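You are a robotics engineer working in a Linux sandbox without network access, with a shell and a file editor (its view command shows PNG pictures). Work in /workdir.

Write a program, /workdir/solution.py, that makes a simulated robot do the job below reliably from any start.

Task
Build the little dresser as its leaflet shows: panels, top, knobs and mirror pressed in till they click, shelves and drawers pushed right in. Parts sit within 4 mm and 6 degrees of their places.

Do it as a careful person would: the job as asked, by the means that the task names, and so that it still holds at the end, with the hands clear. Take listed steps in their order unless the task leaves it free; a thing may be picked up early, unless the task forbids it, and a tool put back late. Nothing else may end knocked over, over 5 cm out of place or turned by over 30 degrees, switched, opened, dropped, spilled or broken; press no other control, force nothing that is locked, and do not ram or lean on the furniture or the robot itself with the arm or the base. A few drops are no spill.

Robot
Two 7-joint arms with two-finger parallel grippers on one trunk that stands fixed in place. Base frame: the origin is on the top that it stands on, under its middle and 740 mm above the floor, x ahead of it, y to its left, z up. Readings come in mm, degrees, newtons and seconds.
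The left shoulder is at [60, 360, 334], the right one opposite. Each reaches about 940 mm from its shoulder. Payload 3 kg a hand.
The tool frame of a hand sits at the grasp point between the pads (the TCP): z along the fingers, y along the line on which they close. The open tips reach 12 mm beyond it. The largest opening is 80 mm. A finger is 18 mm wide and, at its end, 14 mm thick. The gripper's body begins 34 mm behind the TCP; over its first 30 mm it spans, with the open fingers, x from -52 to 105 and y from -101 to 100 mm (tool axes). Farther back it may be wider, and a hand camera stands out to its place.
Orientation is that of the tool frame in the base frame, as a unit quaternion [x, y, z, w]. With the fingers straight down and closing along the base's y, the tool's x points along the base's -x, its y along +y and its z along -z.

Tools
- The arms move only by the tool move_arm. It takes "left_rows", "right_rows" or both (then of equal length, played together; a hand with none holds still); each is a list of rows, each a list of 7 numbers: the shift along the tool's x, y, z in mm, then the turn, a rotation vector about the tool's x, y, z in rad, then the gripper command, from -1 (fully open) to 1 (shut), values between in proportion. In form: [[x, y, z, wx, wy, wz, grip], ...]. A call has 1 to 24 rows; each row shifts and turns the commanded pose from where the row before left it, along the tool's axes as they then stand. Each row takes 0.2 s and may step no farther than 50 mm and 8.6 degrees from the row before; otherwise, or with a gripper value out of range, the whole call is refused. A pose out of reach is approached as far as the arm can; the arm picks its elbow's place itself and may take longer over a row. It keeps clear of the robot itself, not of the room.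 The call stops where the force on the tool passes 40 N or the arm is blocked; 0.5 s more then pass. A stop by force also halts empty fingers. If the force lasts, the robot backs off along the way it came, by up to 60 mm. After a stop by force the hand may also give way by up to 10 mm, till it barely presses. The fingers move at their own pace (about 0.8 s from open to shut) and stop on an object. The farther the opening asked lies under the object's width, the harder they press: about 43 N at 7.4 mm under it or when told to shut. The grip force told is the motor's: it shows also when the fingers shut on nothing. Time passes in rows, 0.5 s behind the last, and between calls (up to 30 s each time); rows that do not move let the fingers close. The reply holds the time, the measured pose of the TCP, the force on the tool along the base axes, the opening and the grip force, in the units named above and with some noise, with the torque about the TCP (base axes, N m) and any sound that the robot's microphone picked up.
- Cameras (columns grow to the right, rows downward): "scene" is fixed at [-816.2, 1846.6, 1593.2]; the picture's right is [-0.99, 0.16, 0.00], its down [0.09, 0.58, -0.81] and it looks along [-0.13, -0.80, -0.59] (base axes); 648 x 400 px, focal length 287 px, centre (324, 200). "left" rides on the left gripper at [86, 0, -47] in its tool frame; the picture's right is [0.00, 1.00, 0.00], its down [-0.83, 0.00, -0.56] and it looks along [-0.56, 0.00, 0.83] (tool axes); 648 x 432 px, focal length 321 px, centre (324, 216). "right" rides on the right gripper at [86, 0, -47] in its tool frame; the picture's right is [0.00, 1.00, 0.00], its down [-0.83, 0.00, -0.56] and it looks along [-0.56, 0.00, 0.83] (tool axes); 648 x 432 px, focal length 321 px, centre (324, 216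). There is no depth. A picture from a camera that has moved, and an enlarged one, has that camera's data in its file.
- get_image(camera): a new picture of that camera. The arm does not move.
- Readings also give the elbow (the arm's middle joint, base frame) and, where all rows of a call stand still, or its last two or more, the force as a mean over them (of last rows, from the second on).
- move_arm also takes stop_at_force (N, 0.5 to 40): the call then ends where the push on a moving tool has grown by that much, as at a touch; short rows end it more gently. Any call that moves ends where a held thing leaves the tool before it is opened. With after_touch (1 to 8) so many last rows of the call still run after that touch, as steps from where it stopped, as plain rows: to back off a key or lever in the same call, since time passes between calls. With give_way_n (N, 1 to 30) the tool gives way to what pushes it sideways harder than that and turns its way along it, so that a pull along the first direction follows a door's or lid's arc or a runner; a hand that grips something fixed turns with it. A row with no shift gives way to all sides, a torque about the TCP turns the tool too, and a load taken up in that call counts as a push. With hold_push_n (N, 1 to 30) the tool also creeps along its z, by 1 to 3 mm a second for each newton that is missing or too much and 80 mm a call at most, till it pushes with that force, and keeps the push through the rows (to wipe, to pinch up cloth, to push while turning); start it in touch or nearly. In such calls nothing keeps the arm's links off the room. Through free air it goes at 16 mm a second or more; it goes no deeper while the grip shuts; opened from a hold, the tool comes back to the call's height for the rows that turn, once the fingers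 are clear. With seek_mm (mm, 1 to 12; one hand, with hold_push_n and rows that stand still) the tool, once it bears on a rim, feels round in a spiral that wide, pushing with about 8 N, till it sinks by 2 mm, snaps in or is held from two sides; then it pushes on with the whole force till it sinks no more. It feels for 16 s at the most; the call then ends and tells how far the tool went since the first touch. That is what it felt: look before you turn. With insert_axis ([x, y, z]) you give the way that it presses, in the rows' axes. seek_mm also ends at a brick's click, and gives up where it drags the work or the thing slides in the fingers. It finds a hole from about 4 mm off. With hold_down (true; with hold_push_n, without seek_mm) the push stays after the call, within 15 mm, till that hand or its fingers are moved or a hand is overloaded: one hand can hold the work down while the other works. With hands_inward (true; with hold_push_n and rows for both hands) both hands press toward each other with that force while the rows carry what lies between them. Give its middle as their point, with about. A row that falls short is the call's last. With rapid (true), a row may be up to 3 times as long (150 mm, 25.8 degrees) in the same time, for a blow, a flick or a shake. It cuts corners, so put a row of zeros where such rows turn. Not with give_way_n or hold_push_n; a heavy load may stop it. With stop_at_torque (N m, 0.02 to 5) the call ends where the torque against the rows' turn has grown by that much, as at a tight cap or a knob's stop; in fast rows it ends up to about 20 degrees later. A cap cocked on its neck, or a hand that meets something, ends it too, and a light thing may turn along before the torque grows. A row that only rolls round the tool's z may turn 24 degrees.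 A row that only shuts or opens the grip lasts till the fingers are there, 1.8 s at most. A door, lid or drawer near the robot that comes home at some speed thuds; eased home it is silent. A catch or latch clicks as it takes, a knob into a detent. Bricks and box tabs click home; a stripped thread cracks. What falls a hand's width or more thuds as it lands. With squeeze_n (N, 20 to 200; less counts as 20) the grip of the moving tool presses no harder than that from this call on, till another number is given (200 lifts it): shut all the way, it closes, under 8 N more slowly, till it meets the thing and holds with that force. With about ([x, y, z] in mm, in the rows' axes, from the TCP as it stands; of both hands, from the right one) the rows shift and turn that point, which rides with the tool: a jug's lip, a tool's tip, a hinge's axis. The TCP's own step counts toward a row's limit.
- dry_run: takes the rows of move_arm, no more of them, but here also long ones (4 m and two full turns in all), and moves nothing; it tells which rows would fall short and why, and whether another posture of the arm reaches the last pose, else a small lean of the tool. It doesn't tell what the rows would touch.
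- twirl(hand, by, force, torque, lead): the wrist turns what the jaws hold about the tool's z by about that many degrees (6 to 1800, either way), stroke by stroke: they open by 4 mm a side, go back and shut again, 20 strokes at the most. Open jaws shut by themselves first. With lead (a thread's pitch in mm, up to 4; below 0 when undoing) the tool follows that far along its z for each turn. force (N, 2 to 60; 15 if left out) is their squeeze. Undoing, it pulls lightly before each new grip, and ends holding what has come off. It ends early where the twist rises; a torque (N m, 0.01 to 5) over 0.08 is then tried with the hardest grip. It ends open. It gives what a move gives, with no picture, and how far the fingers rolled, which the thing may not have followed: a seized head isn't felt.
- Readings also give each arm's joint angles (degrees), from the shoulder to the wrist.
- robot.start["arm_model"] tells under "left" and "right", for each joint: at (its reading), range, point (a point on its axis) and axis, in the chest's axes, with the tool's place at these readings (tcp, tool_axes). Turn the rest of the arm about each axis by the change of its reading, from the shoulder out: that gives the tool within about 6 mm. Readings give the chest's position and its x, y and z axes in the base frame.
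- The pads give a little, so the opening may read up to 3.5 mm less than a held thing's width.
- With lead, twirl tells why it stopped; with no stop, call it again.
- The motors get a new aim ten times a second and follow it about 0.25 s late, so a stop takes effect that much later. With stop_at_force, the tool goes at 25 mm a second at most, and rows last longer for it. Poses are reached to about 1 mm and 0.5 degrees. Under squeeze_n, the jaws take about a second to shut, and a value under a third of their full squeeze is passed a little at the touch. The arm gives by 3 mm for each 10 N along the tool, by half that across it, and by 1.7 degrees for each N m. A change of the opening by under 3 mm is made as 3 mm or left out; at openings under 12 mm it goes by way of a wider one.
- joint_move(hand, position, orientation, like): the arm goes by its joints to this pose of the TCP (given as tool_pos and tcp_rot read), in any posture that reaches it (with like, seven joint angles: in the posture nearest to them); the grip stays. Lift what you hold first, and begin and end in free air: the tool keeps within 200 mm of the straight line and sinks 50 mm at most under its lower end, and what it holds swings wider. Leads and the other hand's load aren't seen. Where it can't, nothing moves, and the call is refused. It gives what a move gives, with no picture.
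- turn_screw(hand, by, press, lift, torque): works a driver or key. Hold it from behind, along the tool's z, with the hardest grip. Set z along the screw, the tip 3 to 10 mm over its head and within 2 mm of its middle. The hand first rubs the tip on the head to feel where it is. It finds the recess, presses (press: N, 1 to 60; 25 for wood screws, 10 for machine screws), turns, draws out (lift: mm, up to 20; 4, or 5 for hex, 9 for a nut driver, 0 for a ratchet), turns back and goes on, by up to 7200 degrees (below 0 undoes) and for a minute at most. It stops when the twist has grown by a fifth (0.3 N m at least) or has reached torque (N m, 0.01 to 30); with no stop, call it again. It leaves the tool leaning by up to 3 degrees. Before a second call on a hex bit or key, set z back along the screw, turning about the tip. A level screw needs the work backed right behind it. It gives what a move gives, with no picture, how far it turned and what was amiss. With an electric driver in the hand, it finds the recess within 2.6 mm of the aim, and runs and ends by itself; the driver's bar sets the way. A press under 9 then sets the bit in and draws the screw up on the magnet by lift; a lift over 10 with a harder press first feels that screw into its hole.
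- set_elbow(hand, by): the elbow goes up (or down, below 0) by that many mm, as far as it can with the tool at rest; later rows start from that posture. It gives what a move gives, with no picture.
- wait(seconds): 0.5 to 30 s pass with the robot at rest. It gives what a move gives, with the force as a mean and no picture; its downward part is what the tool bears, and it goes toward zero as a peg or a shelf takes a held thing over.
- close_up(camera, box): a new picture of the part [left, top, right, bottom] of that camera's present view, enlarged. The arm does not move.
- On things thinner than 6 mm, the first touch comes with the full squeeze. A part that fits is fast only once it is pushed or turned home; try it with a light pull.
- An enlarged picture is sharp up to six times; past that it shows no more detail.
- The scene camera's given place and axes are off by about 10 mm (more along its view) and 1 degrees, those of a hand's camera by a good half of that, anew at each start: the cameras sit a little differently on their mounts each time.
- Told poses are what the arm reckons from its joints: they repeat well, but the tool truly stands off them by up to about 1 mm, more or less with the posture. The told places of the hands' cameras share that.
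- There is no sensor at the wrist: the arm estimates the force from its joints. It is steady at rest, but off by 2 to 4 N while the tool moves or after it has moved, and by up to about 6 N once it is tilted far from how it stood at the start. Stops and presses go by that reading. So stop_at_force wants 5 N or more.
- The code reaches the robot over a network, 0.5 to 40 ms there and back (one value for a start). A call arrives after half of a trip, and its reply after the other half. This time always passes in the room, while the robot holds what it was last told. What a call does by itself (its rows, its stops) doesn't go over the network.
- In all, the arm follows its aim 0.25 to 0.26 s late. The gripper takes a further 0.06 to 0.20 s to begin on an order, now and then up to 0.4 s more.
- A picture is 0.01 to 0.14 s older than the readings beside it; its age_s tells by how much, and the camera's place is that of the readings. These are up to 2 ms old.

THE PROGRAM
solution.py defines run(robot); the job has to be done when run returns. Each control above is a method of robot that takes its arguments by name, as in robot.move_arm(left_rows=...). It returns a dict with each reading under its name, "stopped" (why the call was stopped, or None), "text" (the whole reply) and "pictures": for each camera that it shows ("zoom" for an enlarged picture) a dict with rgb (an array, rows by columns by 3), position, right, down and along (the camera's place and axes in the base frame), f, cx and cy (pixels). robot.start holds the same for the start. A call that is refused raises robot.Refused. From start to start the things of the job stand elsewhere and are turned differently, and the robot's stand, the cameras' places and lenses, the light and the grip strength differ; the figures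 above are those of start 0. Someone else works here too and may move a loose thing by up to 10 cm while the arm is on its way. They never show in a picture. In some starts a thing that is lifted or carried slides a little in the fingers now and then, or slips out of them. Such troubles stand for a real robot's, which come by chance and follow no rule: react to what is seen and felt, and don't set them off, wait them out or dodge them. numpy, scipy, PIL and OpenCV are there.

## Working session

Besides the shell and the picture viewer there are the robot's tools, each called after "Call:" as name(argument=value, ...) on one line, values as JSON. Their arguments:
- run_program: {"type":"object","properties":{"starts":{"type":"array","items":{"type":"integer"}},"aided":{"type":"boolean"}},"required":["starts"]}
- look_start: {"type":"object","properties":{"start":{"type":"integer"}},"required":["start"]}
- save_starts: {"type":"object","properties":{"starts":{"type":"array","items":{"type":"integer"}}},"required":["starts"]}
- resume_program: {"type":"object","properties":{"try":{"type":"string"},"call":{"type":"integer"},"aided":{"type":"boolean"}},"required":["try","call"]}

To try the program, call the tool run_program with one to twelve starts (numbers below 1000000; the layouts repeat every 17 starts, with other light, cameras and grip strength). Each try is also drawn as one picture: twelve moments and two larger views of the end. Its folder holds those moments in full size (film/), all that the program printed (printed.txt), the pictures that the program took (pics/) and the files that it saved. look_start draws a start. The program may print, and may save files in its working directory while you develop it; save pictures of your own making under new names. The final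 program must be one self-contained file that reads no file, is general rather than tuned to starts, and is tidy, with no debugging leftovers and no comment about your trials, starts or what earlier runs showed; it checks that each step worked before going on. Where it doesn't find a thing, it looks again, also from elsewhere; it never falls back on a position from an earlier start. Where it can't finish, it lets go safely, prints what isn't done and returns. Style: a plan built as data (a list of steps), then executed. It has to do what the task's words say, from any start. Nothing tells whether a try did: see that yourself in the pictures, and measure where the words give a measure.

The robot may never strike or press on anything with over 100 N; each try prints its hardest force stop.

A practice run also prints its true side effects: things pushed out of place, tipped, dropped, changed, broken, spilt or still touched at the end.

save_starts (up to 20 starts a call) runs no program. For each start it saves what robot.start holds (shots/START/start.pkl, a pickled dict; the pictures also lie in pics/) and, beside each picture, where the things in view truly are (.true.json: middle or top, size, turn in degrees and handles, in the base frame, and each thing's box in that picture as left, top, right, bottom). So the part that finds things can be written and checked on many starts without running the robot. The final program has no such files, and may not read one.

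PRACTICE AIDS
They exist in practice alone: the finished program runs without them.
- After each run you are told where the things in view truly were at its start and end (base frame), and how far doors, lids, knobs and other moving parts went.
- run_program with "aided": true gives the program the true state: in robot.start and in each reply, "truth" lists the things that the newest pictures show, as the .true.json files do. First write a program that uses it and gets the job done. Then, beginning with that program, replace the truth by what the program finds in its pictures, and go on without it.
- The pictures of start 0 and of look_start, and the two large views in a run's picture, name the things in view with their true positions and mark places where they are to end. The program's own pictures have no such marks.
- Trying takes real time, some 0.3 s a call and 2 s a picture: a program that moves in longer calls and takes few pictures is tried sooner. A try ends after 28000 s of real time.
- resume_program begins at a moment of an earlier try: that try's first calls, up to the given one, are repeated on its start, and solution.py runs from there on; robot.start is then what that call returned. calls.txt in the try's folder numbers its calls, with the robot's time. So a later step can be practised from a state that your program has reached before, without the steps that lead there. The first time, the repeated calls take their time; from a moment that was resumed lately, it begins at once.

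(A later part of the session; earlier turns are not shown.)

```bash
cd /workdir && cat src/hand.py
```

```text
# ---------------------------------------------------------------- moving a hand

def skin_balls(bodies, spacing, radius=0.0):
    points = np.vstack([np.empty((0, 3))] + [apply(T, shape.skin(spacing)) for shape, T in bodies])
    points = points[np.unique(np.rint(1.5 * points / spacing), axis=0, return_index=True)[1]] if radius else points
    return np.c_[points, np.full(len(points), radius)]


class Hand:
    """One arm with its gripper and its camera."""

    def __init__(self, cell, name):
        self.cell, self.robot, self.room, self.name = cell, cell.robot, cell.room, name
        start = cell.reading
        self.arm = Arm(start["arm_model"][name], start["chest position"], start["chest axes"])
        self.aim, self.opening, self.mount = self.T, 80.0, np.eye(4)
        self.rest = np.radians([0, -50, 0, 92, 0, 110, 0])
        self.rng, self.barred, self.busy = np.random.default_rng(1), [], False
        picture = start["pictures"].get(name) or self.robot.get_image(camera=name)["pictures"][name]
        self.lens = View(picture, told_pose(picture))
        self.camera, self.tint = inv(self.T) @ self.lens.told, None

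    def read(self, key):
        return np.array(self.cell.reading[f"{self.name}_{key}"], float)

    @property
    def T(self):
        return pose(self.read("tool_pos"), Rot.from_quat(self.read("tcp_rot")).as_matrix())

    @property
    def q(self):
        return np.radians(self.read("joint angles"))

    @property
    def width(self):
        return float(self.read("grip_width"))

    @property
    def held(self):
        return next((thing for thing in self.room.things if thing.parent is self), None)

    @property
    def other(self):
        return next(hand for hand in self.cell.hands if hand is not self)

    # -- pictures

    def look(self, points=None, border=12.0):
        """A picture: the whole, or enlarged to show the points with a border (mm) round them."""
        size, eye, zoom = self.lens.size, self.T @ self.camera @ self.mount, 1.0
        if points is not None:
            pixels = self.lens.project(points, eye)
            pad = border * self.lens.f / np.linalg.norm(points - eye[:3, 3], axis=1).min()
            low, high = np.clip([pixels.min(0) - pad, pixels.max(0) + pad], 0, size)
            zoom = min(6.0, (size / np.maximum(high - low, 1)).min())
        if zoom < 1.15:
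            picture = self.robot.get_image(camera=self.name)["pictures"][self.name]
        else:
            extent = np.ceil(size[1] / zoom / 2) * np.array([2 * size[0] / size[1], 2])
            corner = np.clip((low + high - extent) // 2, 0, size - extent)
            picture = self.robot.close_up(camera=self.name, box=np.r_[corner, corner + extent].astype(int).tolist())["pictures"]["zoom"]
        told = told_pose(picture)
        told[:3, 3] = self.T[:3, 3] - told[:3, :3] @ inv(self.camera)[:3, 3]
        blinds = [(FINGER, hand.T @ turn("z", a) @ shift(y=hand.width / 2)) for a in (0, 180) for hand in (self, self.other)]
        return View(picture, told, self.mount, blinds + [(GRIPPER, self.other.T)], self.tint)

    def overlook(self, x, y, height):
        """Brings the camera over a place on the table, looking down. Tells whether it could."""
        options = []
        for yaw, aside in itertools.product((90, 270, 0, 180), (0, 0.25)):
            eye = shift(x, y) @ turn("z", yaw) @ turn("x", 180 + np.degrees(aside)) @ shift(z=-height)
            T = eye @ inv(self.camera)
            if len(options) < 2 and self.fits([T, T], self.opening, load=self.room.riders(self), margin=25) > 0:
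                options += [(cost + 8 * aside + (yaw % 180 == 0), q, T) for cost, q in self.postures([T], self.room.riders(self))[:1]]
        return self.take_up(options)

    def watch(self, target, bearings, slopes, beside=None):
        """Brings the camera to look at a point, along one of these bearings and slopes. Tells whether it could."""
        options, load = [], self.room.riders(self)
        for bearing, slope, roll in itertools.product(bearings, slopes, (0, 90, 270)):
            T = shift(*target) @ turn("z", bearing - 90) @ turn("x", -90 - slope) @ turn("z", roll) @ shift(z=-350) @ inv(self.camera)
            if len(options) < 3 and self.fits([T, T], self.opening, load=load, margin=25) > 0:
                options += [(cost + len(options), q, T) for cost, q in self.postures([T], load, beside=beside)[:1]]
        return self.take_up(options)

    def take_up(self, options):
        """Goes to the cheapest of the options (cost, posture, pose) that it can. Tells whether there was one."""
        for cost, q, T in sorted(options, key=lambda option: option[0]):
            with suppress(Unreachable):
                self.enter([T], [(cost, q)])
                return True
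        return False

    # -- straight moves

    def rows(self, poses):
        steps = [inv(A) @ B for A, B in zip([self.aim] + poses, poses)]
        return [[*step[:3, 3].tolist(), *Rot.from_matrix(step[:3, :3]).as_rotvec().tolist(), 1 - self.opening / 40] for step in steps]

    def move(self, *poses, step=40.0, angle=8.0, **options):
        """Straight through the poses. Tells whether the way was free."""
        poses = trace([self.aim, *poses], step, angle)[1:]
        for k in range(0, len(poses), 24):
            reply = self.cell.call("move_arm", **{self.name + "_rows": self.rows(poses[k:k + 24])}, **options)
            self.aim = self.T if reply["stopped"] else poses[k:k + 24][-1]
            if reply["stopped"]:
                return False
        return True

    def glide(self, *poses, **options):
        """A move that has to get through."""
        if not self.move(*poses, **options) or np.linalg.norm((self.T - poses[-1])[:3, 3]) > 8:
            self.aim = self.T
            raise Trouble(f"the {self.name} hand did not get where it should")

    def can_follow(self, poses):
        return "every row is in reach" in self.robot.dry_run(**{self.name + "_rows": self.rows(poses)})["text"]

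    def settle(self, goal, tip=np.eye(4), tolerance=0.3):
        """Corrects the aim till the frame tip, which rides on the tool, reads as it should."""
        for _ in range(5):
            error = untwist(inv(self.T @ tip) @ goal @ tip)
            if np.abs(error).max() < tolerance:
                break
            self.move(self.aim @ tip @ twist(error) @ inv(tip), step=6)

    def open(self, opening, **options):
        self.opening = float(np.clip(opening, 0, 80))
        self.move(self.aim, **options)

    # -- clearance

    def body(self, q, load):
        """The balls round the arm, from the upper arm out, and those round the hand and its load."""
        T, *links = self.arm.links(q)
        return *links, placed(T, ROUGH_BALLS), placed(T, load)

    def elbow_room(self, q, load, neighbour):
        """For postures q, the least gap between the arm's own parts, and to the balls neighbour."""
        upper, lower, wrist, hand, load = self.body(q, load)
        end = np.concatenate([wrist, hand, load], 1)
        arm, fixed = np.concatenate([upper[:, 2:], lower, wrist, hand], 1), np.vstack([MAST, self.other.arm.column])
        gaps = [ball_gap(np.concatenate([wrist, hand], 1), self.arm.column), ball_gap(end, upper), ball_gap(lower, self.arm.column) + 15,
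                ball_gap(np.concatenate([hand[:, :-3], load], 1), lower) + 10, ball_gap(arm, fixed) - 12,
                ball_gap(load, np.vstack([fixed, self.arm.column])) + 20, ball_gap(np.concatenate([arm, load], 1), neighbour) - 30]
        return np.min(gaps, 0)

    def neighbour(self, q=None):
        other = self.other
        balls = other.body((other.q if q is None else q)[None], skin_balls(self.room.riders(other), 40, 15))
        return np.concatenate(balls, 1)[0]

    def fits(self, poses, opening, near=(), load=(), skip=(), margin=2.0):
        """What the hand and its load have to spare along the poses: they may come right up to the things near, and keep margin from others."""
        poses = trace(poses, 12, 5)
        balls = placed(poses, np.vstack([HAND_BALLS, finger_balls(opening)]))
        far = self.room.bodies([self, *near, *skip])
        close = [(t.shape, t.T) for t in self.room.things if any(t.rides_on(n) for n in near) and not any(t.rides_on(s) for s in skip)]
        spare = min(self.room.gap(balls, far, lift=margin + 1).min() - margin, self.room.gap(balls, close, False).min() + 0.5)
        if len(load) and spare > 0:
            spare = min(spare, self.room.gap(placed(poses, skin_balls(load, 15)), far, lift=60).min() - margin / 2)
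        return spare

    def follow(self, ways, seeds, load=(), skip=(), beside=None):
        """For ways (n, k, 4, 4): which of them the arm can follow from which first postures, and at what cost."""
        arm, which = self.arm, np.repeat(np.arange(len(ways)), seeds)
        q = self.rng.uniform(arm.lo, arm.hi, (len(which), 7))
        q[:, 0] = np.arctan2(*(ways[which, -1, :2, 3] - arm.points[0, :2]).T[::-1]) * arm.axes[0, 2] + self.rng.uniform(-1.3, 1.3, len(q))
        q[0] = self.q
        q, good = arm.solve(ways[which, -1], q, 28, 0.3)
        kept = np.flatnonzero(good)[np.unique(np.c_[which, np.rint(q / 0.2)][good], axis=0, return_index=True)[1]]
        which, way = which[kept], q[kept, None]
        for k in range(ways.shape[1])[-2::-1]:
            if len(which):
                q, good = arm.solve(ways[which, k], way[:, 0], 6)
                good &= (np.abs(q - way[:, 0]).max(1) < 0.6) & (arm.slack(q) > 4)
                which, way = which[good], np.concatenate([q[:, None], way], 1)[good]
        if not len(which):
            return []
        bodies, load = self.room.bodies([self, *skip]), skin_balls(load, 40, 10)
        neighbour = self.neighbour(self.other.rest if beside is None else beside)
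        spare = [np.minimum(self.room.gap(np.concatenate(arm.links(q)[2:], 1), bodies) - 8, self.elbow_room(q, load, neighbour) - 10)
                 for q in np.array_split(way.reshape(-1, 7), 1 + way.size // 3000)]
        spare, slack, first = np.concatenate(spare).reshape(len(way), -1).min(1), arm.slack(way).min(1), way[:, 0]
        cost = 20 / (spare.clip(0, 30) + 8) + 20 / slack.clip(1, 30) + 0.15 * np.abs(first - self.q).sum(1) + 0.3 * np.abs(first[:, 2])
        return [(which[k], cost[k], first[k]) for k in np.argsort(cost) if spare[k] > 0 and slack[k] > 4]

    def postures(self, poses, load=(), skip=(), beside=None):
        """(cost, posture) for those postures at the first pose from which the arm can follow the others, best first."""
        if any(apart(T, poses[0]) < 50 and np.linalg.norm(untwist(inv(T) @ poses[0])[3:]) < 25 for T in self.barred):
            return []
        return [(cost, q) for _, cost, q in self.follow(np.array([trace(poses, 40, 10)]), 48, load, skip, beside)]

    def screen(self, places, way, opening, skip):
        """For a way of the tool, given in each of the frames places: the cost of following it, or infinity."""
        ways, costs = places[:, None] @ np.array(way), np.full(len(places), np.inf)
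        balls, bodies, kept = np.vstack([HAND_BALLS, finger_balls(opening)[::3]]), self.room.bodies([self, *skip]), np.arange(len(places))
        kept = kept[(np.linalg.norm(ways[:, :, :3, 3] - 300 * ways[:, :, :3, 2] - self.arm.points[0], axis=2) < 800).all(1)]
        for k in np.argsort(ways[0, :, 2, 3]):
            kept = np.concatenate([some[self.room.gap(placed(ways[some, k], balls), bodies, lift=5) > 3] for some in np.array_split(kept, 8)])
        for k, cost, _ in self.follow(ways[kept], 4, skip=skip)[::-1] if len(kept) else []:
            costs[kept[k]] = cost
        return costs

    # -- moves by the joints

    def route(self, goal, margin):
        """Postures that lead to goal, with straight and free lines in joint space between them."""
        arm, ends = self.arm, np.array([self.q, goal])
        load, bodies, neighbour = skin_balls(self.room.riders(self), 30, 8), self.room.bodies([self]), self.neighbour()

        def clearance(q):
            balls = np.concatenate(self.body(q, load)[1:], 1)
            spare = np.minimum(self.room.gap(balls, bodies), self.elbow_room(q, load, neighbour))
            if self.held and self.held.name == "plinth":
                spare = np.minimum(spare, 1000 * ((arm.chain(q)[0] @ self.held.local)[:, 2, 2] - 0.88))
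            return spare

        def free(a, b):
            q = np.linspace(a, b, 2 + int(np.abs(b - a).max() / 0.035))
            eased = at_ends - 3 + 60 * np.abs(q[:, None] - ends).max(2)
            return (clearance(q) >= np.minimum(margin, eased.min(1))).all()

        at_ends, T = clearance(ends), arm.chain(ends)[0]
        if free(*ends):
            return ends
        raised = [arm.solve(shift(z=z) @ T, ends)[0] for z in (60, 140, 250)]
        blends = self.rng.uniform(size=(400, 7))
        blends = blends * raised[2][0] + (1 - blends) * raised[2][1] + self.rng.normal(size=(400, 7)) * self.rng.uniform(0.1, 1, (400, 1))
        nodes = np.vstack(raised + [blends.clip(arm.lo + 0.15, arm.hi - 0.15)])
        nodes = np.vstack([ends, nodes[(clearance(nodes) > margin) & (arm.slack(nodes) > 5)][:70]])
        length = np.linalg.norm((nodes[:, None] - nodes) * (2, 2, 1.5, 1.5, 0.7, 0.7, 0.4), axis=2) ** 1.2 + 0.5
        checked = set()
        for _ in range(250):
            distance, before = dijkstra(length, indices=1, return_predecessors=True)
            if not np.isfinite(distance[0]):
                break
            path = [0]
            while path[-1] != 1:
                path.append(before[path[-1]])
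            for a, b in zip(path, path[1:]):
                if (a, b) not in checked and not free(nodes[a], nodes[b]):
                    length[a, b] = length[b, a] = 0
                    break
                checked.add((a, b))
            else:
                return nodes[path]
        return None

    def travel(self, goal):
        """Through free air to a posture, in hops so short that the robot takes them straight. Tells whether it got there."""
        for margin in (30, 30, 18, 10):
            route = self.route(goal, margin)
            if route is not None and all(self.hop(q) for a, b in zip(route, route[1:]) for q in
                                         np.linspace(a, b, 2 + int(np.abs(b - a) @ (1, 1, 1, 1, 0.5, 0.5, 0.1) / 1.3))[1:]):
                return True
            self.other.park()
        return False

    def hop(self, q):
        """To a posture nearby: by the joints or, where the robot will not do that, by rows along the same way."""
        poses = list(self.arm.chain(np.linspace(self.q, q, 9))[0][1:])
        try:
            reply = self.cell.call("joint_move", hand=self.name, position=poses[-1][:3, 3].tolist(),
                                   orientation=Rot.from_matrix(poses[-1][:3, :3]).as_quat().tolist(), like=np.degrees(q).tolist())
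            self.aim = self.T if reply["stopped"] else poses[-1]
        except self.robot.Refused:
            if not self.can_follow(poses):
                return False
            self.glide(*poses)
            return np.abs(self.q - q).max() < 0.4
        if reply["stopped"]:
            raise Trouble(f"the {self.name} arm was stopped on its way")
        return True

    @contextmanager
    def keeping_still(self):
        """Meanwhile this arm does not make way for the other."""
        was, self.busy = self.busy, True
        try:
            yield
        finally:
            self.busy = was

    def park(self):
        """Raises the arm out of the way. Tells whether it is there."""
        if np.abs(self.q - self.rest)[:6].max() < 0.3:
            return True
        if self.busy:
            return False
        with self.keeping_still():
            return self.travel(np.r_[self.rest[:6], self.q[6]])

    def enter(self, poses, postures=None):
        """Goes to the first of the poses, in a posture from which the robot will follow the others."""
        for _, q in (postures or self.postures(poses, self.room.riders(self)))[:3]:
            if ball_gap(np.concatenate(self.body(q[None], np.empty((0, 4))), 1), self.neighbour())[0] < 150:
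                self.other.park()
            if self.travel(q) and self.move(poses[0]) and (len(poses) < 2 or self.can_follow(poses[1:])):
                return
        self.barred.append(poses[0])
        raise Unreachable(f"the {self.name} arm does not get there")


class Cell:
    """The robot with its two hands, its latest readings, and the room."""

    def __init__(self, robot):
        self.robot, self.reading, self.room, self.sounds = robot, robot.start, Room(), []
        self.hands = [Hand(self, name) for name in ("left", "right")]

    def call(self, control, **arguments):
        self.reading = getattr(self.robot, control)(**arguments)
        self.sounds += [line for line in self.reading["text"].splitlines() if line.startswith("heard")]
        return self.reading
```

```bash
cd /workdir && cat src/stock.py
```

```text
# ---------------------------------------------------------------- what lies on the table

LYING_DRAWER, STANDING_DRAWER = turn("x", 90) @ shift(z=44.45), shift(0, -18.5, 88.9)
LYING_KNOB, KNOB_HOLES = shift(z=8) @ turn("x", 90) @ shift(z=-4), [shift(0, y, 18) for y in (-50, 0, 50)]
COLOURS = {"plinth": "blue", "back": "blue", "side": "blue", "top": "blue", "shelf": "pink", "drawer": "white", "knob": "gold",
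           "mirror": "gold grey", "knob block": "brown", "panel block": "brown", "leaflet": "blue pink white gold brown"}
BLOCK_SLOTS = [("back", shift(0, 102.5, 19)), ("side", shift(0, 61.5, 19)), ("side", shift(0, 20.5, 19)),
               ("shelf", shift(0, -20.5, 5)), ("shelf", shift(0, -61.5, 5)), ("mirror", shift(0, -102.5, 19))]
BOARD = [("blue", (2, 18), patch(span(68), span(54)))]
PATTERNS = {
    "leaflet": [("white brown blue pink gold", (0,), [(span(230), (-115, 0), -1), (span(210), (-97, 90), 1)]),
                ("white", (0,), [(span(210), (-112, -97), -1), (span(210), (-97, -75), 1)])],
    "plinth": BOARD, "top": BOARD,
    "drawer": [("white", (33,), patch(span(53), span(46), 20))],
    "knob block": [("brown", (3, 17), patch(span(20), span(72)))],
    "panel block": [("brown pink blue gold", (0, 19), patch(span(66), span(118)))]}


def steepest(views, T):
    """The view that shows a place best."""
    def merit(view):
        ring = apply(shift(*T[:2, 3]), [(x, y, 20) for x in (-60, 0, 60) for y in (-60, 0, 60)])
        seen = view.inside(view.project(ring)) & ~hidden(view.T[:3, 3], ring, view.blinds)
        return seen.mean() - 0.3 * np.linalg.norm((view.T - T)[:2, 3]) / view.T[2, 3]
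    return max(views, key=merit)


def settled(shape, T, rest, turns, views, others=(), doubt=5.0, swing=3.0):
    """The best fit of a shape that rests on the table at about T, turned by any of turns."""
    fits = [Fit(shape, T @ turn("z", a) @ rest, [steepest(views, T)], (doubt, doubt, 0, 0, 0, swing), others, inv(rest)) for a in turns]
    return max(fits, key=lambda fit: fit.score)


def bedded(shape, T, angle=2.0, gap=2.0):
    """The pose T, made to rest squarely on the table if it does so within angle and gap. A round shape is turned to have its y up."""
    if shape.round:
        T, angle = T @ turn("z", np.degrees(np.arctan2(-T[2, 0], T[2, 1]))), max(angle, 9)
    up = np.rint(0.7 * T[2, :3])
    lowest = lambda T: apply(T, shape.boxes.reshape(-1, 3))[:, 2].min() - 0.8 * shape.round
    if up @ T[2, :3] < np.cos(np.radians(angle)) or lowest(T) > gap:
        return T
    T = T @ shift(*shape.middle) @ pose(R=Rot.from_rotvec(unit(np.cross(up, T[2, :3]) + 1e-9) * np.arccos(min(up @ T[2, :3], 1))).as_matrix())
    return shift(z=-lowest(T @ shift(*-shape.middle))) @ T @ shift(*-shape.middle)


def locate(shape, names, views, alike, others, line):
    """The best fit of a shape in any attitude, near a line of sight. All views but the first are enlarged."""
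    def best(starts, doubt, count):
        return sorted((Fit(shape, T, views, [doubt] * 6, others, shift(*shape.middle)) for T in starts), key=lambda fit: -fit.proof)[:count]
    fits = best(guesses(shape, names, views[1:] or views, alike, others, line), 3, 3)
    middles = [shift(*apply(fit.T, shape.middle)) for fit in fits]
    resting = [middle @ turn("z", a) @ inv(middle) @ bedded(shape, fit.T, 30, 40) for fit, middle in zip(fits, middles) for a in (0, 90, 180, 270)]
    fits += best([fit.T for fit in fits] + resting, 4, 2)
    return max(fits + best([fit.T for fit in fits], 1.5, 1), key=lambda fit: fit.proof)


class Missing(Trouble):
    """A thing is not where it was. places: where else it may be."""

    def __init__(self, thing, *places):
        super().__init__(f"the {thing.name} is not where it was")
        self.thing, self.places = thing, places


SURVEY = {"left": [(330, 130), (470, 420), (360, 720)], "right": [(330, -130), (470, -400)]}
CALIBRATION = [(-100, 0, 0, 190), (0, 0, 0, 190), (100, 0, 0, 190), (50, -90, 90, 300), (-50, -90, -90, 300)]
SHAPES = {"plinth": PLINTH, "top": TOP, "back": BACK, "side": SIDE, "shelf": SHELF, "drawer": DRAWER, "knob": KNOB, "mirror": MIRROR,
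          "leaflet": LEAFLET, "panel block": PANEL_BLOCK, "knob block": KNOB_BLOCK}


class Scout(Cell):
    """Finds the kit, and keeps what is known of it up to date."""

    def add(self, name, T, parent=None):
        self.room.things.append(Thing(name, SHAPES[name], T, parent))
        return self.room.things[-1]

    def all(self, name):
        return [thing for thing in self.room.things if thing.name == name]

    def survey(self):
        """Looks the table over, calibrates the cameras and takes stock."""
        views = {hand: [] for hand in self.hands}
        for hand in self.hands:
            hand.glide(shift(z=max(0, 380 - hand.T[2, 3])) @ hand.T, stop_at_force=25)
        for aside in ((0, 0), (-70, 90), (50, -90)):
            self.room.things[2:] = [Thing("unknown", Shape().solid((100, 770), span(1500), (0, 200)).solid((360, 770), span(1500), (0, 270)), HERE)]
            for hand in self.hands:
                hand.other.park()
                views[hand] += [hand.look() for place in SURVEY[hand.name] if hand.overlook(*np.add(place, aside), 600)]
                hand.tint = table_tint(views[hand])
                for view in views[hand]:
                    view.tint = hand.tint
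            if self.take_stock(sum(views.values(), [])):
                break
        else:
            raise Trouble("the kit is not all there")
        for hand in self.hands[::-1]:
            self.calibrate(hand)
            for view in views[hand]:
                view.remount(hand.mount)
        self.take_stock(sum(views.values(), []))
        block = self.all("knob block")[0]
        self.measure(block, [self.overlook(block.T[:2, 3]).look(self.room.corners(block))])
        for _ in KNOB_HOLES:
            self.add("knob", *self.find_knob(block))
        for drawer in self.all("drawer"):
            self.face_drawer(drawer)

    def take_stock(self, views):
        """Replaces all that is known by what the views show. Tells whether that is the whole kit."""
        del self.room.things[2:]
        for score, T in Chart(views, (0, -1000), (800, 1400), 4.0).match(PATTERNS["leaflet"], range(-120, -59, 2), 4):
            if score > 0.55:
                fit = Fit(LEAFLET_FACE, T, views, (8, 8, 0, 0, 0, 1.5))
                self.add("leaflet", fit.T if fit.score > 0.45 else T)
        chart = Chart(views, (0, -700), (760, 1100), 3.0, self.room.bodies()[2:])
        places = lambda name, count, least: [T for score, T in chart.match(PATTERNS[name], range(0, 180, 5), count) if score > least]
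        boards, drawers, knob_blocks = places("plinth", 2, 0.6), places("drawer", 3, 0.62), places("knob block", 1, 0.5)
        if len(boards) < 2 or len(drawers) < 3 or not knob_blocks:
            return False
        fits = [[settled(shape, T, HERE, (0, 180), views) for shape in (PLINTH, TOP)] for T in boards]
        plinth, top = max([(fits[0][0], fits[1][1]), (fits[1][0], fits[0][1])], key=lambda pair: pair[0].score + pair[1].score)
        self.dresser = self.add("plinth", plinth.T)
        self.add("top", top.T)
        for T in drawers:
            self.add("drawer", settled(DRAWER, T, LYING_DRAWER, (0, 180), views).T)
        self.add("knob block", settled(KNOB_BLOCK, knob_blocks[0], HERE, (0,), views).T)
        block = self.add("panel block", HERE)
        for name, T in BLOCK_SLOTS:
            self.add(name, T, block)
        starts = [T @ shift(y=y) for T in places("panel block", 2, 0) for y in (-41, -20, 0, 20, 41)]
        fit = max((settled(self.room.whole(block), T, HERE, (0, 180), views, doubt=7) for T in starts), key=lambda fit: fit.score)
        block.put(fit.T)
        self.room.chart_clutter(views, [thing.T[:2, 3] for thing in self.room.things[2:] if thing.name != "leaflet"])
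        return min(fit.score + 0.05, plinth.score, top.score) > 0.55

    def calibrate(self, hand):
        """Finds where the hand's camera truly sits, from views of one part from all round."""
        reach = lambda thing: abs(np.linalg.norm(thing.T[:2, 3] - hand.arm.points[0, :2]) - 470) + 150 * (thing.name == "drawer")
        for thing in sorted(self.all("plinth") + self.all("top") + self.all("drawer"), key=reach):
            middle = shift(*self.room.corners(thing).mean(0)[:2])
            for yaw in range(0, 360, 30):
                poses = [middle @ turn("z", yaw + a) @ shift(x, y, z) @ DOWN for a, x, y, z in CALIBRATION]
                postures = hand.fits(poses, 80, margin=20) > 0 and hand.postures(poses)
                if postures:
                    break
            else:
                continue
            hand.enter(poses, postures)
            views = []
            for T in poses:
                hand.glide(T)
                views.append(hand.look(self.room.corners(thing), 25))
            starts = [middle @ turn("z", a) @ inv(middle) @ thing.T for a in (0, 180)]
            T = max(starts, key=lambda T: sum(Fit(thing.shape, T, [view], (10, 10, 10, 2, 2, 2)).score for view in views))
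            for doubt in (10, 1.5, 0.6):
                fits = [Fit(thing.shape, T, [view], np.repeat([doubt, 0.2 * doubt], 3)) for view in views]
                hand.mount, T = calibrate([fit for fit in fits if fit.score > 0.5] or fits, T)
                for view in views:
                    view.remount(hand.mount)
            if min(Fit(thing.shape, T, [view], np.repeat([0.3, 0.05], 3)).score for view in views) > 0.6:
                return
            hand.mount = HERE
        raise Trouble(f"the {hand.name} camera could not be calibrated")

    def nearest(self, place):
        """The hands, first the one that is better placed to look at a place."""
        return sorted(self.hands, key=lambda hand: 1000 * bool(hand.held) + abs(np.linalg.norm(place - hand.arm.points[0, :2]) - 450))

    def overlook(self, place, height=430):
        """The hand whose camera now looks down on a place."""
        for hand in self.nearest(place):
            if np.linalg.norm((hand.T @ hand.camera @ shift(z=height))[:3, 3] - (*place, 0)) < 30 or hand.overlook(*place, height):
                return hand
        raise Cramped("no camera gets there")

    def around(self, thing):
        """What may hide a thing."""
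        return [(shape, T) for shape, T in self.room.bodies([thing])[2:] if apart(T, thing.T) < 350]

    def face_drawer(self, drawer):
        """Tells a drawer's front from its back, in an enlarged picture."""
        corners = self.room.corners(drawer)
        shown = lambda hand: hand.lens.inside(hand.lens.project(corners, hand.T @ hand.camera), (20, 20)).all() and hand.T[2, 3] < 450 \
            and hand.lens.project(corners, hand.T @ hand.camera)[:, 1].max() < 290
        hand = next(filter(shown, self.hands), None) or self.overlook(corners.mean(0)[:2])
        drawer.put(settled(DRAWER, level(drawer.T @ inv(LYING_DRAWER)), LYING_DRAWER, (0, 90, 180, 270), [hand.look(corners)], self.around(drawer)).T)

    def sweep(self, *places):
        """Hands that look down, one after the other, on these places and then all round the first."""
        ring = [places[0] + aside for aside in ((30, -110), (-60, 110), (30, 220), (-120, -60), (-60, -240))]
        for place in [*places, *ring]:
            try:
                yield self.overlook(np.clip(place, (170, -450), (520, 850))), place
            except Cramped:
                continue

    def find_knob(self, block):
        """A knob that is not yet known, in or near its block: its pose, and the block if it stands in that."""
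        known, others = self.all("knob"), self.room.bodies()[2:]
        for hand, place in self.sweep(block.T[:2, 3] + (-40, 0)):
            view = hand.look(np.array([(*place, 0)]), 190)
            hiding = [(thing.shape, thing.T) for thing in self.all("leaflet") + self.all("mirror") + known]
            size = 16 * view.f / view.T[2, 3]
            gold = cv2.GaussianBlur((colours(view)["gold"] * ~silhouettes(view, hiding + view.blinds, 3)).astype(np.float32), (0, 0), 0.35 * size)
            peaks = np.argwhere((gold == ndimage.maximum_filter(gold, int(1.6 * size))) & (gold > 0.12))
            peaks = [k[::-1] for k in sorted(peaks, key=lambda k: -gold[tuple(k)])[:8]]
            for pixel in sorted(peaks, key=lambda pixel: np.linalg.norm(view.meets(pixel, 8) - block.T[:3, 3])):
                holes = [hole for hole in KNOB_HOLES if np.linalg.norm(view.project(apply(block.T @ hole, (0, 0, 8))) - pixel) < 0.6 * size]
                point = view.meets(pixel, 25 if holes else 8)
                fit = self.knob_at(point, hand.look(point[None], 22), others, *[block.T @ hole for hole in holes])
                log("knob?", point, len(holes), fit.score, fit.T[2, :3])
                if fit.score > 0.42 and all(apart(fit.T, knob.T) > 10 for knob in known):
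                    return (inv(block.T) @ fit.T, block) if holes else (fit.T, None)
        raise Trouble("a knob is nowhere to be seen")

    def knob_at(self, point, view, others, hole=None):
        """The best fit of a knob in a hole of its block, or at a point on the table."""
        if hole is not None:
            return Fit(KNOB, hole, [view], (2, 2, 0, 0, 0, 0), others)
        lying = settled(KNOB, shift(*point[:2]), LYING_KNOB, range(0, 360, 30), [view], others, 2.5, 12)
        upturned = settled(KNOB, shift(*point[:2]), shift(z=14) @ DOWN, [0], [view], others, 2.5, 0)
        return upturned if upturned.score > lying.score + 0.1 else lying

    def measure(self, thing, views, doubt=3.0):
        """Corrects the place of a thing that rests on the table, with all that is fitted to it."""
        before, pivot = thing.T, inv(thing.T) @ shift(*self.room.corners(thing).mean(0))
        for doubt in (doubt, 9):
            spread = (doubt, doubt, 0.3, 0.1, 0.1, (3 if thing.name == "knob" else 0.6) * doubt)
            fit = Fit(self.room.whole(thing), before, views, spread, self.around(thing), pivot)
            log("measure", thing.name, fit.score, fit.offset * fit.spread)
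            if fit.score > (0.42 if "knob" in thing.name else 0.5):
                thing.put(fit.T)
                if apart(before @ pivot, fit.T @ pivot) > 9:
                    raise Trouble(f"the {thing.name} has shifted")
                return
        raise Missing(thing)

    def adjust(self, part, view, spread, starts=()):
        """Corrects how a part sits in its block or in the dresser, as it was or as one of starts has it. Tells whether it is there."""
        fit = max((Fit(part.shape, T, [view], spread, self.around(part)) for T in starts or [part.T]), key=lambda fit: fit.weight)
        log("adjust", part.name, fit.score, fit.offset * fit.spread)
        if fit.score > 0.42:
            part.put(fit.T, part.parent)
        return fit.score > 0.42

    def company(self, thing):
        """The colours of a thing with what is fitted to it, the bodies that may show the same colours, and all other bodies."""
        names = {name for part in self.room.things[2:] if part.rides_on(thing) for name in COLOURS[part.name].split()}
        known = [other for other in self.room.things[2:] if not other.rides_on(thing)]
        alike = [(other.shape, other.T) for other in known if names & {"grey", *COLOURS[other.name].split()}]
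        columns = [(COLUMN, shift(*hand.arm.points[0, :2])) for hand in self.hands]
        return " ".join(names), alike + columns, [(other.shape, other.T) for other in known]

    def find_again(self, thing, *places):
        """Looks for a thing that has been moved or dropped, where it was last and at these places."""
        shape, (names, alike, others), tried = self.room.whole(thing), self.company(thing), []
        for hand, place in self.sweep(self.room.corners(thing).mean(0)[:2], *places):
            hand.open(hand.opening if hand.held else 80)
            view = hand.look(np.array([(*place, 0)]), 150 + 2 * shape.half.max())
            found = patches(view, names, alike, shape.half.max(), self.room.is_clutter)
            lines = [line for share, line in sorted(found, key=lambda pair: np.linalg.norm(pair[1][0, :2] - place) / 800 - pair[0])]
            for line in [line for line in lines if all(np.linalg.norm(line[0] - point) > shape.half.max() / 2 for point in tried)][:2]:
                tried.append(line[0])
                fit = locate(shape, names, [view] + self.look_round(line, np.linalg.norm(shape.half) + 15), alike, others, line)
                log("again", thing.name, line[0], len(fit.views), fit.score, fit.proof, untwist(fit.T))
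                if fit.score > 0.5 and fit.proof > 20:
                    upended = thing.name == "shelf" and fit.T[2, 2] < 0
                    thing.astray = True
                    return thing.put(bedded(shape, fit.T @ shift(z=88) @ DOWN if upended else fit.T))
        raise Trouble(f"the {thing.name} is nowhere to be seen")

    def look_round(self, points, border):
        """Enlarged pictures of the points, from three sides if the arms get there."""
        views, target = [], points.mean(0)
        for bearing in (0, 110, -110):
            hand = next((hand for hand in self.nearest(target[:2]) if hand.watch(target, np.add(bearing, (0, -30, 30)), [68])), None)
            views += [hand.look(points, border)] if hand else []
        return views
```

```bash
cd /workdir && sed -n 1,370p src/job.py
```

```text
# ---------------------------------------------------------------- how the parts are held

# T: the tool in the part's frame. short: how far from home the fingers have to let go of the part; None if it cannot be seated so.
Grip = namedtuple("Grip", "T width opening cost short")
# spare: more grips, for a part that has been dropped. entry: how far it goes into its seat. clear: from how high it is brought in.
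Kind = namedtuple("Kind", "grips spare entry clear turns clicks")
# seat: the pose in the dresser, for a place in it. check: what else has to hold there. tumbles: the part will not stay as it is put.
Spot = namedtuple("Spot", "T seat cost check tumbles", defaults=(None, 0.0, lambda: True, False))
Option = namedtuple("Option", "cost hand grip postures spot")


def pinches(at, closings, leans, width, opening, cost=0.0, short=None, rest=HERE):
    """Grips from the +z of the frame rest, either way round. They close along its y turned by closings, and lean about that line."""
    return [Grip(inv(rest) @ shift(*at) @ turn("z", closing) @ turn("y", lean) @ DOWN @ turn("z", flip), width, opening, cost + abs(lean) / 15, short)
            for closing in closings for lean in leans for flip in (0, 180)]


def boss_grips():
    """The top is seated only with the camera behind it, from where that sees the dresser."""
    return [grip._replace(short=0 if grip.T[1, 0] > 0 else None) for grip in pinches((0, 24, 28), [90], LEANS, 46, 62)]


def top_grips():
    rims = [((x, y, 25), 0) for x in (0, -40, 40) for y in (-52.5, 52.5) if x or y < 0] + [((x, 0, 25), 90) for x in (-66.5, 66.5)]
    return boss_grips() + [grip for at, closing in rims for grip in pinches(at, [closing], [0], 3, 14, 4)]


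def drawer_grips():
    """By the front, to seat a drawer that stands on its back; by a side wall, aslant, to stand it so; by any wall, to move it."""
    grips = [grip for x in (0, -25, 25) for grip in pinches((x, 18.5, 5), [0], [0], 37, 52, abs(x) / 10, 10.5)]
    for x in (-50, 50):
        for z, lean in ((-34, 45), (-44, 45), (-40, 38), (-32, 52)):
            grips += pinches((x, 28, z), [90], [lean], 3, 18, abs(lean - 45) / 15 - lean / 15)
        for y in (0, -18, 25):
            grips += pinches((x, y, 27), [90], (0, -15, 15), 3, 16, 1 + abs(y) / 20, rest=LYING_DRAWER)
    for x, (y, width) in itertools.product((0, -25, 25), ((42.8, 3), (-42, 5))):
        grips += pinches((x, y, 28), [0], (0, -15, 15), width, 17, 1.5 + abs(x) / 20, rest=LYING_DRAWER)
    return grips


def knob_grips():
    """Along its axis or aslant, to seat a knob; from any side, to get a lying one out of a tight place."""
    grips = pinches((0, 0, 15), (0, 90, 45, 135), [0], 16, 28, short=0)
    for lean, z in ((45, 14.3), (52, 14), (60, 13.3)):
        grips += pinches((0, 8.2, z), [90], [lean], 16, 26, -2, 2)
    grips += pinches((0, 8.2, -1), [90], [135], 16, 26, -6)
    for closing, lean, aside in itertools.product(range(0, 180, 15), (0, -20, 20), (0, -5, 5)):
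        square = closing % 90 == 0
        at = apply(turn("z", closing), (aside, 0, 14.5 + abs(lean) / 8))
        grips += pinches(at, [closing], [lean], 19, 27 if closing == 90 else 32, 1 + abs(aside) / 4 + (closing != 90) + 2 * (not square), rest=LYING_KNOB)
    return grips


def edge_grips(z, half, width, opening):
    """Across the edges of a plate that lies on either face, with the fingertips just off the table."""
    return [grip for a in (90, -90) for grip in pinches((0, 0, 12.8 - half), [90], [0], width, opening, 2, 2.5, turn("x", a) @ shift(z=-z))]


def face_grips(places, thickness, short):
    """By the faces of a plate that leans somewhere: places are x, z and the leans from there, for one of its halves."""
    return [grip for x, z, leans in places for sign in (-1, 1)
            for grip in pinches((sign * x, 0, z), [0], np.multiply(sign, leans), thickness, thickness + 15, 3, short)]


def spare_panel_grips(half, thick, head):
    places = [(half - 14, 112, (0, 35, 60)), (half - 8, 105, (75, 100)), (half - 8, 62, (60, 90, 120)), (half - 8, 21, (90, 120)), (12, -9, (150, 180))]
    return edge_grips(132.7, thick / 2, head, head + 12) + face_grips(places, 5, 2.5)


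def spare_drawer_grips():
    """By an end of the front, whichever way up the drawer lies; by a side wall, where it stands on its front."""
    ends = [(67.5, 7, 45), (67.5, 18.5, 45), (64.5, 18.5, 0), (67.5, 30, -45), (67.5, 18.5, -45)]
    grips = [Grip(shift(sign * x, y, -2.5) @ turn("z", -sign * (90 + lean)) @ turn("x", -90) @ DOWN @ turn("z", flip), 5, 16, 6, 30)
             for x, y, lean in ends for sign in (-1, 1) for flip in (0, 180)]
    return grips + [grip for x in (-50, 50) for grip in pinches((x, 28, -55), [90], [135], 3, 18)]


LEANS = (0, -15, 15, -30, 30, -42, 42)
PANEL_GRIPS = pinches((0, 0, 104), [0], [0], 5, 18, short=0) + pinches((0, 0, 116), [0], LEANS, 5, 18, 0.7, 0)
SHELF_GRIPS = [grip for x, z in ((0, 76), (0, 82), (-30, 82), (30, 82)) for grip in pinches((x, 0, z), [0], LEANS, 4, 16, abs(x) / 15 + z / 8 - 9.5, 0)]
MIRROR_GRIPS = [grip for x, z in ((0, 62), (0, 72), (-16, 67), (16, 67))
                for grip in pinches((x, 0, z), [0], LEANS + (-55, 55), 6, 18, abs(x) / 4 + z / 14 - 4.4, 0)]
SPARE_SHELF_GRIPS = face_grips([(46, 78, (30, 50, 70)), (50, 60, (50, 75))], 4, 45)
SPARE_MIRROR_GRIPS = edge_grips(70, 3, 74, 80) + face_grips([(22, 52, (60, 85, 110)), (18, 32, (110, 140)), (0, 2, (170,))], 6, 2.5)
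BLOCK_GRIPS = [grip for y in (0, -25, 25, -50, 50) for grip in pinches((0, y, 17), [90], LEANS[:3], 40, 50, abs(y) / 25)]
TIP_GRIPS = [Grip(shift(0, 23, 169) @ turn("x", lean) @ DOWN @ turn("z", -90), 46, 58, 0, None) for lean in (48, 40)]
KINDS = {"back": Kind(PANEL_GRIPS, spare_panel_grips(61.5, 5, 40), 9, 70, (0, 180), True),
         "side": Kind(PANEL_GRIPS, spare_panel_grips(44, 12, 32), 9, 150, (0, 180), True),
         "top": Kind(top_grips(), [], 8, 95, (0,), True),
         "shelf": Kind(SHELF_GRIPS, SPARE_SHELF_GRIPS, 88, 150, (0, 180), False),
         "drawer": Kind(drawer_grips(), spare_drawer_grips(), 84, 150, (0,), False),
         "knob": Kind(knob_grips(), [], 8, 70, range(0, 360, 30), True),
         "mirror": Kind(MIRROR_GRIPS, SPARE_MIRROR_GRIPS, 12, 80, (0, 180), True),
         "knob block": Kind(BLOCK_GRIPS, [], 0, 0, (), False)}


def tipped(angle):
    """The dresser tipped about the lower edge of its back. Where it leans too far to wedge, that edge slides forward to save room."""
    return shift(y=np.interp(angle, (60, 90), (54, -54))) @ turn("x", -angle) @ shift(y=-54)


def tipping(start, end):
    """The dresser's poses while it is tipped from one angle to another, as a function of the first."""
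    return lambda T: [shift(z=1.5 * (a != end)) @ T @ inv(tipped(start)) @ tipped(a) for a in np.linspace(start, end, 10)[1:]]


def lifting(height):
    return lambda T: [shift(z=height) @ T]


def handy(T, spot):
    """Whether a hand may come to a spot pointing so: down to the table, or at least level to a seat."""
    return T[2, 2] < (-0.2 if spot.seat is None else 0.05)


class Planner(Scout):
    """Chooses hands, grips and places."""

    def __init__(self, robot):
        super().__init__(robot)
        self.grips, self.failures, self.homes, self.latest, self.origin = {}, [], {}, None, None

    @contextmanager
    def supposing(self, part, T, parent=None):
        was = part.local, part.parent
        part.put(T, parent)
        try:
            yield
        finally:
            part.local, part.parent = was

    def load(self, part, grip):
        return [(shape, inv(grip.T) @ T) for shape, T in self.room.riders(part)]

    def lift(self, part):
        return lifting(70 if part.root is part and not (part.astray and part.shape.half[1] < 7) else 155)

    def pick_way(self, part, grip, motion):
        """Tool poses: for the last look, at the grip, and on with the part."""
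        return [part.T @ grip.T @ shift(z=-90)] + [T @ grip.T for T in [part.T] + motion(part.T)]

    def lead(self, part, spot, height):
        """The part's pose at a height over its spot. A side keeps off the back panel till it is nearly down."""
        T = spot.T if spot.seat is None else self.dresser.T @ spot.seat
        return shift(*(-6 * (part.name == "side" and height > 12) * self.dresser.T[:3, 1])) @ shift(z=height) @ T

    def place_way(self, part, grip, spot):
        """Tool poses: over the spot, where the fingers let go, and away."""
        heights = (70, 0) if spot.seat is None else (KINDS[part.name].clear, grip.short)
        way = [self.lead(part, spot, height) @ grip.T for height in heights]
        return way + [way[-1] @ shift(z=-70)]

    def pickup(self, hand, part, grip, motion, lets_go=False):
        """The option of taking a part with this hand and grip, if there is one."""
        way = self.pick_way(part, grip, motion)
        way += [way[-1] @ shift(z=-105)] * lets_go
        if min(T[2, 3] + 20 for T in way) < 0 or way[0][2, 2] > -0.2:
            return None
        spare = hand.fits(way[:2], grip.opening, [part.root])
        spare = spare > 0 and min(spare, hand.fits(way[1:], grip.opening, [part.root], skip=[part]))
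        postures = spare > 0 and hand.postures(way, self.load(part, grip), [part] * lets_go)
        return Option(grip.cost + postures[0][0] + 1 / (spare + 1), hand, grip, postures, None) if postures else None

    def placing(self, pick, part, spot):
        """The option pick, continued to a spot, if that can be done."""
        way, load = self.place_way(part, pick.grip, spot), self.load(part, pick.grip)
        if not handy(way[0], spot):
            return None
        near = [] if spot.seat is None else [self.dresser]
        spare = pick.hand.fits(way[:2], pick.grip.opening, near, load, [part])
        spare = spare > 0 and min(spare, pick.hand.fits(way[1:], pick.grip.opening, near, skip=[part]))
        postures = spare > 0 and pick.hand.postures(way, load, [part])
        return pick._replace(cost=pick.cost + postures[0][0] + spot.cost + 1 / (spare + 1), spot=spot) if postures else None

    def grips_of(self, part):
        """The grips on a part, the cheapest first. The dresser is taken by its top or, without that, by its back."""
        if part is not self.dresser:
            return sorted(KINDS[part.name].grips + KINDS[part.name].spare * part.astray, key=lambda grip: grip.cost + 3 * self.failures.count((part, id(grip))))
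        fitted = {thing.name: thing.local for thing in self.room.things if thing.parent is part and thing.fitted}
        name, grips = ("top", boss_grips()) if "top" in fitted else ("back", PANEL_GRIPS)
        return [grip._replace(T=fitted[name] @ grip.T, short=None) for grip in grips if name in fitted]

    def picks(self, part, grips):
        """The ways of taking a part, or the one in which it is held."""
        if part.parent in self.hands:
            return [Option(0, part.parent, self.grips[part.parent]._replace(T=inv(part.local)), None, None)]
        return filter(None, (self.pickup(hand, part, grip, self.lift(part)) for grip in grips for hand in self.hands))

    def transfer(self, part, spots, enough=99):
        """The best option of getting a part to one of the spots in one grip; the search ends with enough spots that will do."""
        found, picks = [], None
        for spot in spots:
            if picks is None:
                ending = spot.T if spot.seat is None else self.dresser.T @ spot.seat
                grips = [grip for grip in self.grips_of(part) if handy(ending @ grip.T, spot) and (spot.seat is None or grip.short is not None)]
                picks = self.picks(part, grips)
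            picks, these = itertools.tee(picks)
            options, tried = [], 0
            for tried, pick in enumerate(itertools.islice(these, 12), 1):
                if pick.grip.cost + spot.cost + 3.5 > min((option.cost for option in found + options), default=np.inf):
                    break
                if spot.seat is None or pick.grip.short is not None:
                    options += filter(None, [self.placing(pick, part, spot)])
            if options and spot.check():
                found.append(min(options, key=lambda option: option.cost))
            if len(found) >= enough or not tried:
                break
        return min(found, key=lambda option: option.cost, default=None)

    def seats(self, name, seat):
        """The spots in which a part may fill a seat. A knob's is wherever its drawer has settled."""
        holes = [drawer.local @ shift(y=18.5) for drawer in self.all("drawer") if drawer.fitted and name == "knob"]
        seat = next((hole for hole in holes if apart(hole, seat) < 8), seat)
        return [Spot(None, seat @ turn("z", a)) for a in KINDS[name].turns]

    def free_spots(self, part, rest, outline, rating, check):
        """Spots where a part may be set down as rest has it, with bare table under the points outline; the best rated first."""
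        x, y, yaw = np.mgrid[40:620:20, -560:960:20, 0:360:15].reshape(3, -1)
        ground, spare = self.room.ground([part, *self.hands]), np.full(len(x), 45.0)
        c, s = np.cos(np.radians(yaw)), np.sin(np.radians(yaw))
        for u, v in outline:
            spare = np.minimum(spare, ground(np.c_[x + c * u - s * v, y + s * u + c * v, 0 * c]))
            x, y, yaw, c, s, spare = (values[spare > 7] for values in (x, y, yaw, c, s, spare))
        places = np.tile(HERE, (len(x), 1, 1))
        places[:, :2] = np.transpose([[c, -s, 0 * c, x], [s, c, 0 * c, y]], (2, 0, 1))
        costs = rating(places @ rest) + 25 / spare if len(x) else spare
        for _ in range(60):
            if not np.isfinite(costs).any():
                return
            k = costs.argmin()
            yield Spot(places[k] @ rest, None, costs[k], lambda T=places[k] @ rest: self.holds_with(part, T, check))
            costs[(np.hypot(x - x[k], y - y[k]) < 45) & (np.abs((yaw - yaw[k] + 180) % 360 - 180) < 25)] += 3
            costs[k] = np.inf

    def holds_with(self, part, T, check):
        with self.supposing(part, T):
            return bool(check())

    def remoteness(self, places, best):
        """How awkward places are for the arms: far from the best distance to either base, or close to one."""
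        distances = np.array([np.linalg.norm(places - hand.arm.points[0, :2], axis=1) for hand in self.hands])
        return (((distances - best) / 130) ** 2).min(0) + (300 - distances.min(0)).clip(0) / 30

    def stages(self, part, rest, check, tumbles=False):
        """Spots where a part can be set down to be gripped anew; with room to fall over if it tumbles."""
        def rating(places):
            places = places[:, :2, 3]
            return self.remoteness(places, 520) + np.linalg.norm(places - part.T[:2, 3], axis=1) / 300 \
                + np.linalg.norm(places - self.dresser.T[:2, 3], axis=1) / 400
        outline = apply(rest, self.room.whole(part).skin(25))[:, :2]
        if tumbles:
            outline = outline.mean(0) + (part.shape.half.max() + 15) * np.mgrid[-1:1:7j, -1:1:7j].reshape(2, -1).T
        return self.free_spots(part, rest, np.unique(outline.round(-1), axis=0), rating, check)

    def push_option(self, part):
        """The best way to set the closed fingertips on a part."""
        head = {"drawer": (0, 18.5, 0), "top": (0, 0, 12)}.get(part.name, (0, 0, part.shape.boxes[:, 1, 2].max()))
        grips = pinches(np.add(head, (0, 0, 14)), (0, 90), [0], 0, 0)
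        options = list(filter(None, (self.pickup(hand, part, grip, lambda T: []) for hand in self.hands for grip in grips)))
        if not options:
            raise Cramped(f"no hand gets at the {part.name}")
        return min(options, key=lambda option: option.cost)

    def tip_option(self, start, end):
        options = [self.pickup(hand, self.dresser, grip, tipping(start, end), True) for hand in self.hands for grip in TIP_GRIPS]
        return min(filter(None, options), key=lambda option: option.cost, default=None)

    def sites(self):
        """Spots where the dresser can be laid on its back, with all its seats in reach."""
        def rating(places):
            way = [tipped(a) @ TIP_GRIPS[0].T for a in range(0, 91, 15)]
            way = [way[0] @ shift(z=-90), *way, way[-1] @ shift(z=-90)]
            middles = (places @ tipped(90) @ shift(z=80))[:, :2, 3]
            return self.remoteness(middles, 480) + np.min([hand.screen(places, way, 58, [self.dresser]) for hand in self.hands], 0)
        outline = list(itertools.product(np.linspace(-68, 68, 6), np.linspace(-56, 120, 9)))
        return self.free_spots(self.dresser, HERE, outline, rating, self.workable)

    def workable(self):
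        """Whether the dresser can be laid down where it stands, and be filled there."""
        arc = [self.dresser.T @ tipped(a) for a in (0, 30, 60, 70, 80, 90)]
        if self.room.gap(placed(arc, skin_balls(self.room.riders(self.dresser), 20)), self.room.bodies([self.dresser]), lift=50).min() < 6:
            return False
        if not self.tip_option(0, 90):
            return False
        with self.supposing(self.dresser, arc[-1]):
            near = [part for part in self.loose("shelf") + self.loose("drawer") if apart(part.T, arc[-1] @ shift(z=80)) < 300]
            return all(any(self.picks(part, self.grips_of(part))) for part in near) \
                and all(self.reachable(step.part, step.seat) for step in PLAN if step.part in ("shelf", "drawer", "knob"))

    def loose(self, name):
        return [part for part in self.all(name) if not part.fitted]

    def reachable(self, name, seat):
        """Whether some hand can put a part of this kind into a seat, even one that it had to take lying down."""
        part = self.loose(name)[0]
        if name == "shelf":
            return self.transfer(part, self.seats(name, seat), 1)
        picks = [Option(0, hand, grip, None, None) for grip in KINDS[name].grips if grip.short for hand in self.hands]
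        return any(self.placing(pick, part, spot) for pick in picks for spot in self.seats(name, seat))

    def next_move(self, part, seat):
        """The option that seats a part or, failing that, brings it a step nearer to that."""
        seating = lambda enough=1: self.transfer(part, self.seats(part.name, seat), enough)
        raising = lambda enough=1: self.transfer(part, self.stages(part, STANDING_DRAWER, seating), enough)
        aslant = lambda: any(self.picks(part, [grip for grip in self.grips_of(part) if 0.5 < -grip.T[2, 2] < 0.9]))
        if part.name == "drawer":
            return seating(99) or raising(2) or self.transfer(part, self.stages(part, LYING_DRAWER, aslant), 2)
        rest = {"top": HERE, "knob": LYING_KNOB}.get(part.name)
        return seating(99) or rest is not None and self.transfer(part, self.stages(part, rest, seating), 1)

    def unloading(self, part):
        """The option of leaving a part on the table anyhow, to be taken anew from where it then lies. A plate is made to fall flat."""
        flat = part.shape.half[1] < 7 and part.name != "knob"
        for pick in itertools.islice(self.picks(part, self.grips_of(part)), 6):
            for tilt in (35, 20) if flat else (0, 20):
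                rest = turn("x", tilt) @ DOWN @ inv(pick.grip.T)
                corners = apply(rest, part.shape.boxes.reshape(-1, 3))
                for spot in itertools.islice(self.stages(part, shift(*-corners.mean(0)[:2], -corners[:, 2].min()) @ rest, lambda: True, True), 15):
                    option = self.placing(pick, part, spot._replace(tumbles=True))
                    if option:
                        return option

    def is_seated(self, part, seat):
        """Whether a part sticks in a seat, home or not."""
        offs = [untwist(inv(self.dresser.T @ spot.seat) @ part.T) for spot in self.seats(part.name, seat)]
        return any((np.abs(off) < (3, 3, KINDS[part.name].entry - 3, 7, 7, 16)).all() for off in offs)

    def clearings(self, part, seat):
        """(option, thing) for moving a thing that keeps the hands from a part or from its seat."""
        if part.parent in self.hands or self.room.tall:
            return
        block, takeable = self.all("knob block")[0], lambda: any(self.picks(part, self.grips_of(part)))
        if apart(part.T, block.T) < 150 and not takeable():
            places = [self.homes.get(block, block.T) @ shift(x, y) for x, y in ((-36, 0), (36, 0), (-25, -25), (25, 25), (-25, 25), (25, -25))]
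            bare = lambda: self.room.gap(placed([block.T], skin_balls([(KNOB_BLOCK, HERE)], 8)), self.room.bodies([block]), lift=50)[0] > 2
            spots = [Spot(T, None, 0, lambda T=T: self.holds_with(block, T, lambda: bare() and takeable())) for T in places]
            yield self.transfer(block, spots, 1), block
        if self.dresser.T[2, 2] > 0.9:
            seating = lambda: self.transfer(part, self.seats(part.name, seat), 1)
            yield self.transfer(self.dresser, itertools.islice(self.stages(self.dresser, HERE, seating), 20), 1), self.dresser


# ---------------------------------------------------------------- building

class Builder(Planner):
    """Carries the steps out."""

    # -- taking and setting down

    def grasp(self, option, part, motion):
        """Looks at a part once more and grips it, in a posture from which it can be moved as motion says."""
        hand, grip = option.hand, option.grip
        self.failures.append((part, id(grip)))
        hand.enter(self.pick_way(part, grip, motion), option.postures)
        hand.open(grip.opening)
        view = hand.look(self.room.corners(part), 20)
        self.measure(part.root, [view])
        if part.root is not part and not self.adjust(part, view, (0.7, 0.4, 0.3, 0.4, 0.3, 0.3)):
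            raise Missing(part)
        T = part.T
        hand.glide(T @ grip.T @ shift(z=-28))
        hand.settle(T @ grip.T @ shift(z=-28))
        if not hand.move(hand.aim @ shift(z=28), step=5, stop_at_force=10):
            if apart(hand.T, T @ grip.T) > 2.5:
                raise Trouble(f"something keeps the fingers from the {part.name}")
            hand.move(hand.aim @ shift(z=-0.5))
        hand.open(0)
        log("grip", part.name, hand.name, hand.width, untwist(inv(T @ grip.T) @ hand.T))
```

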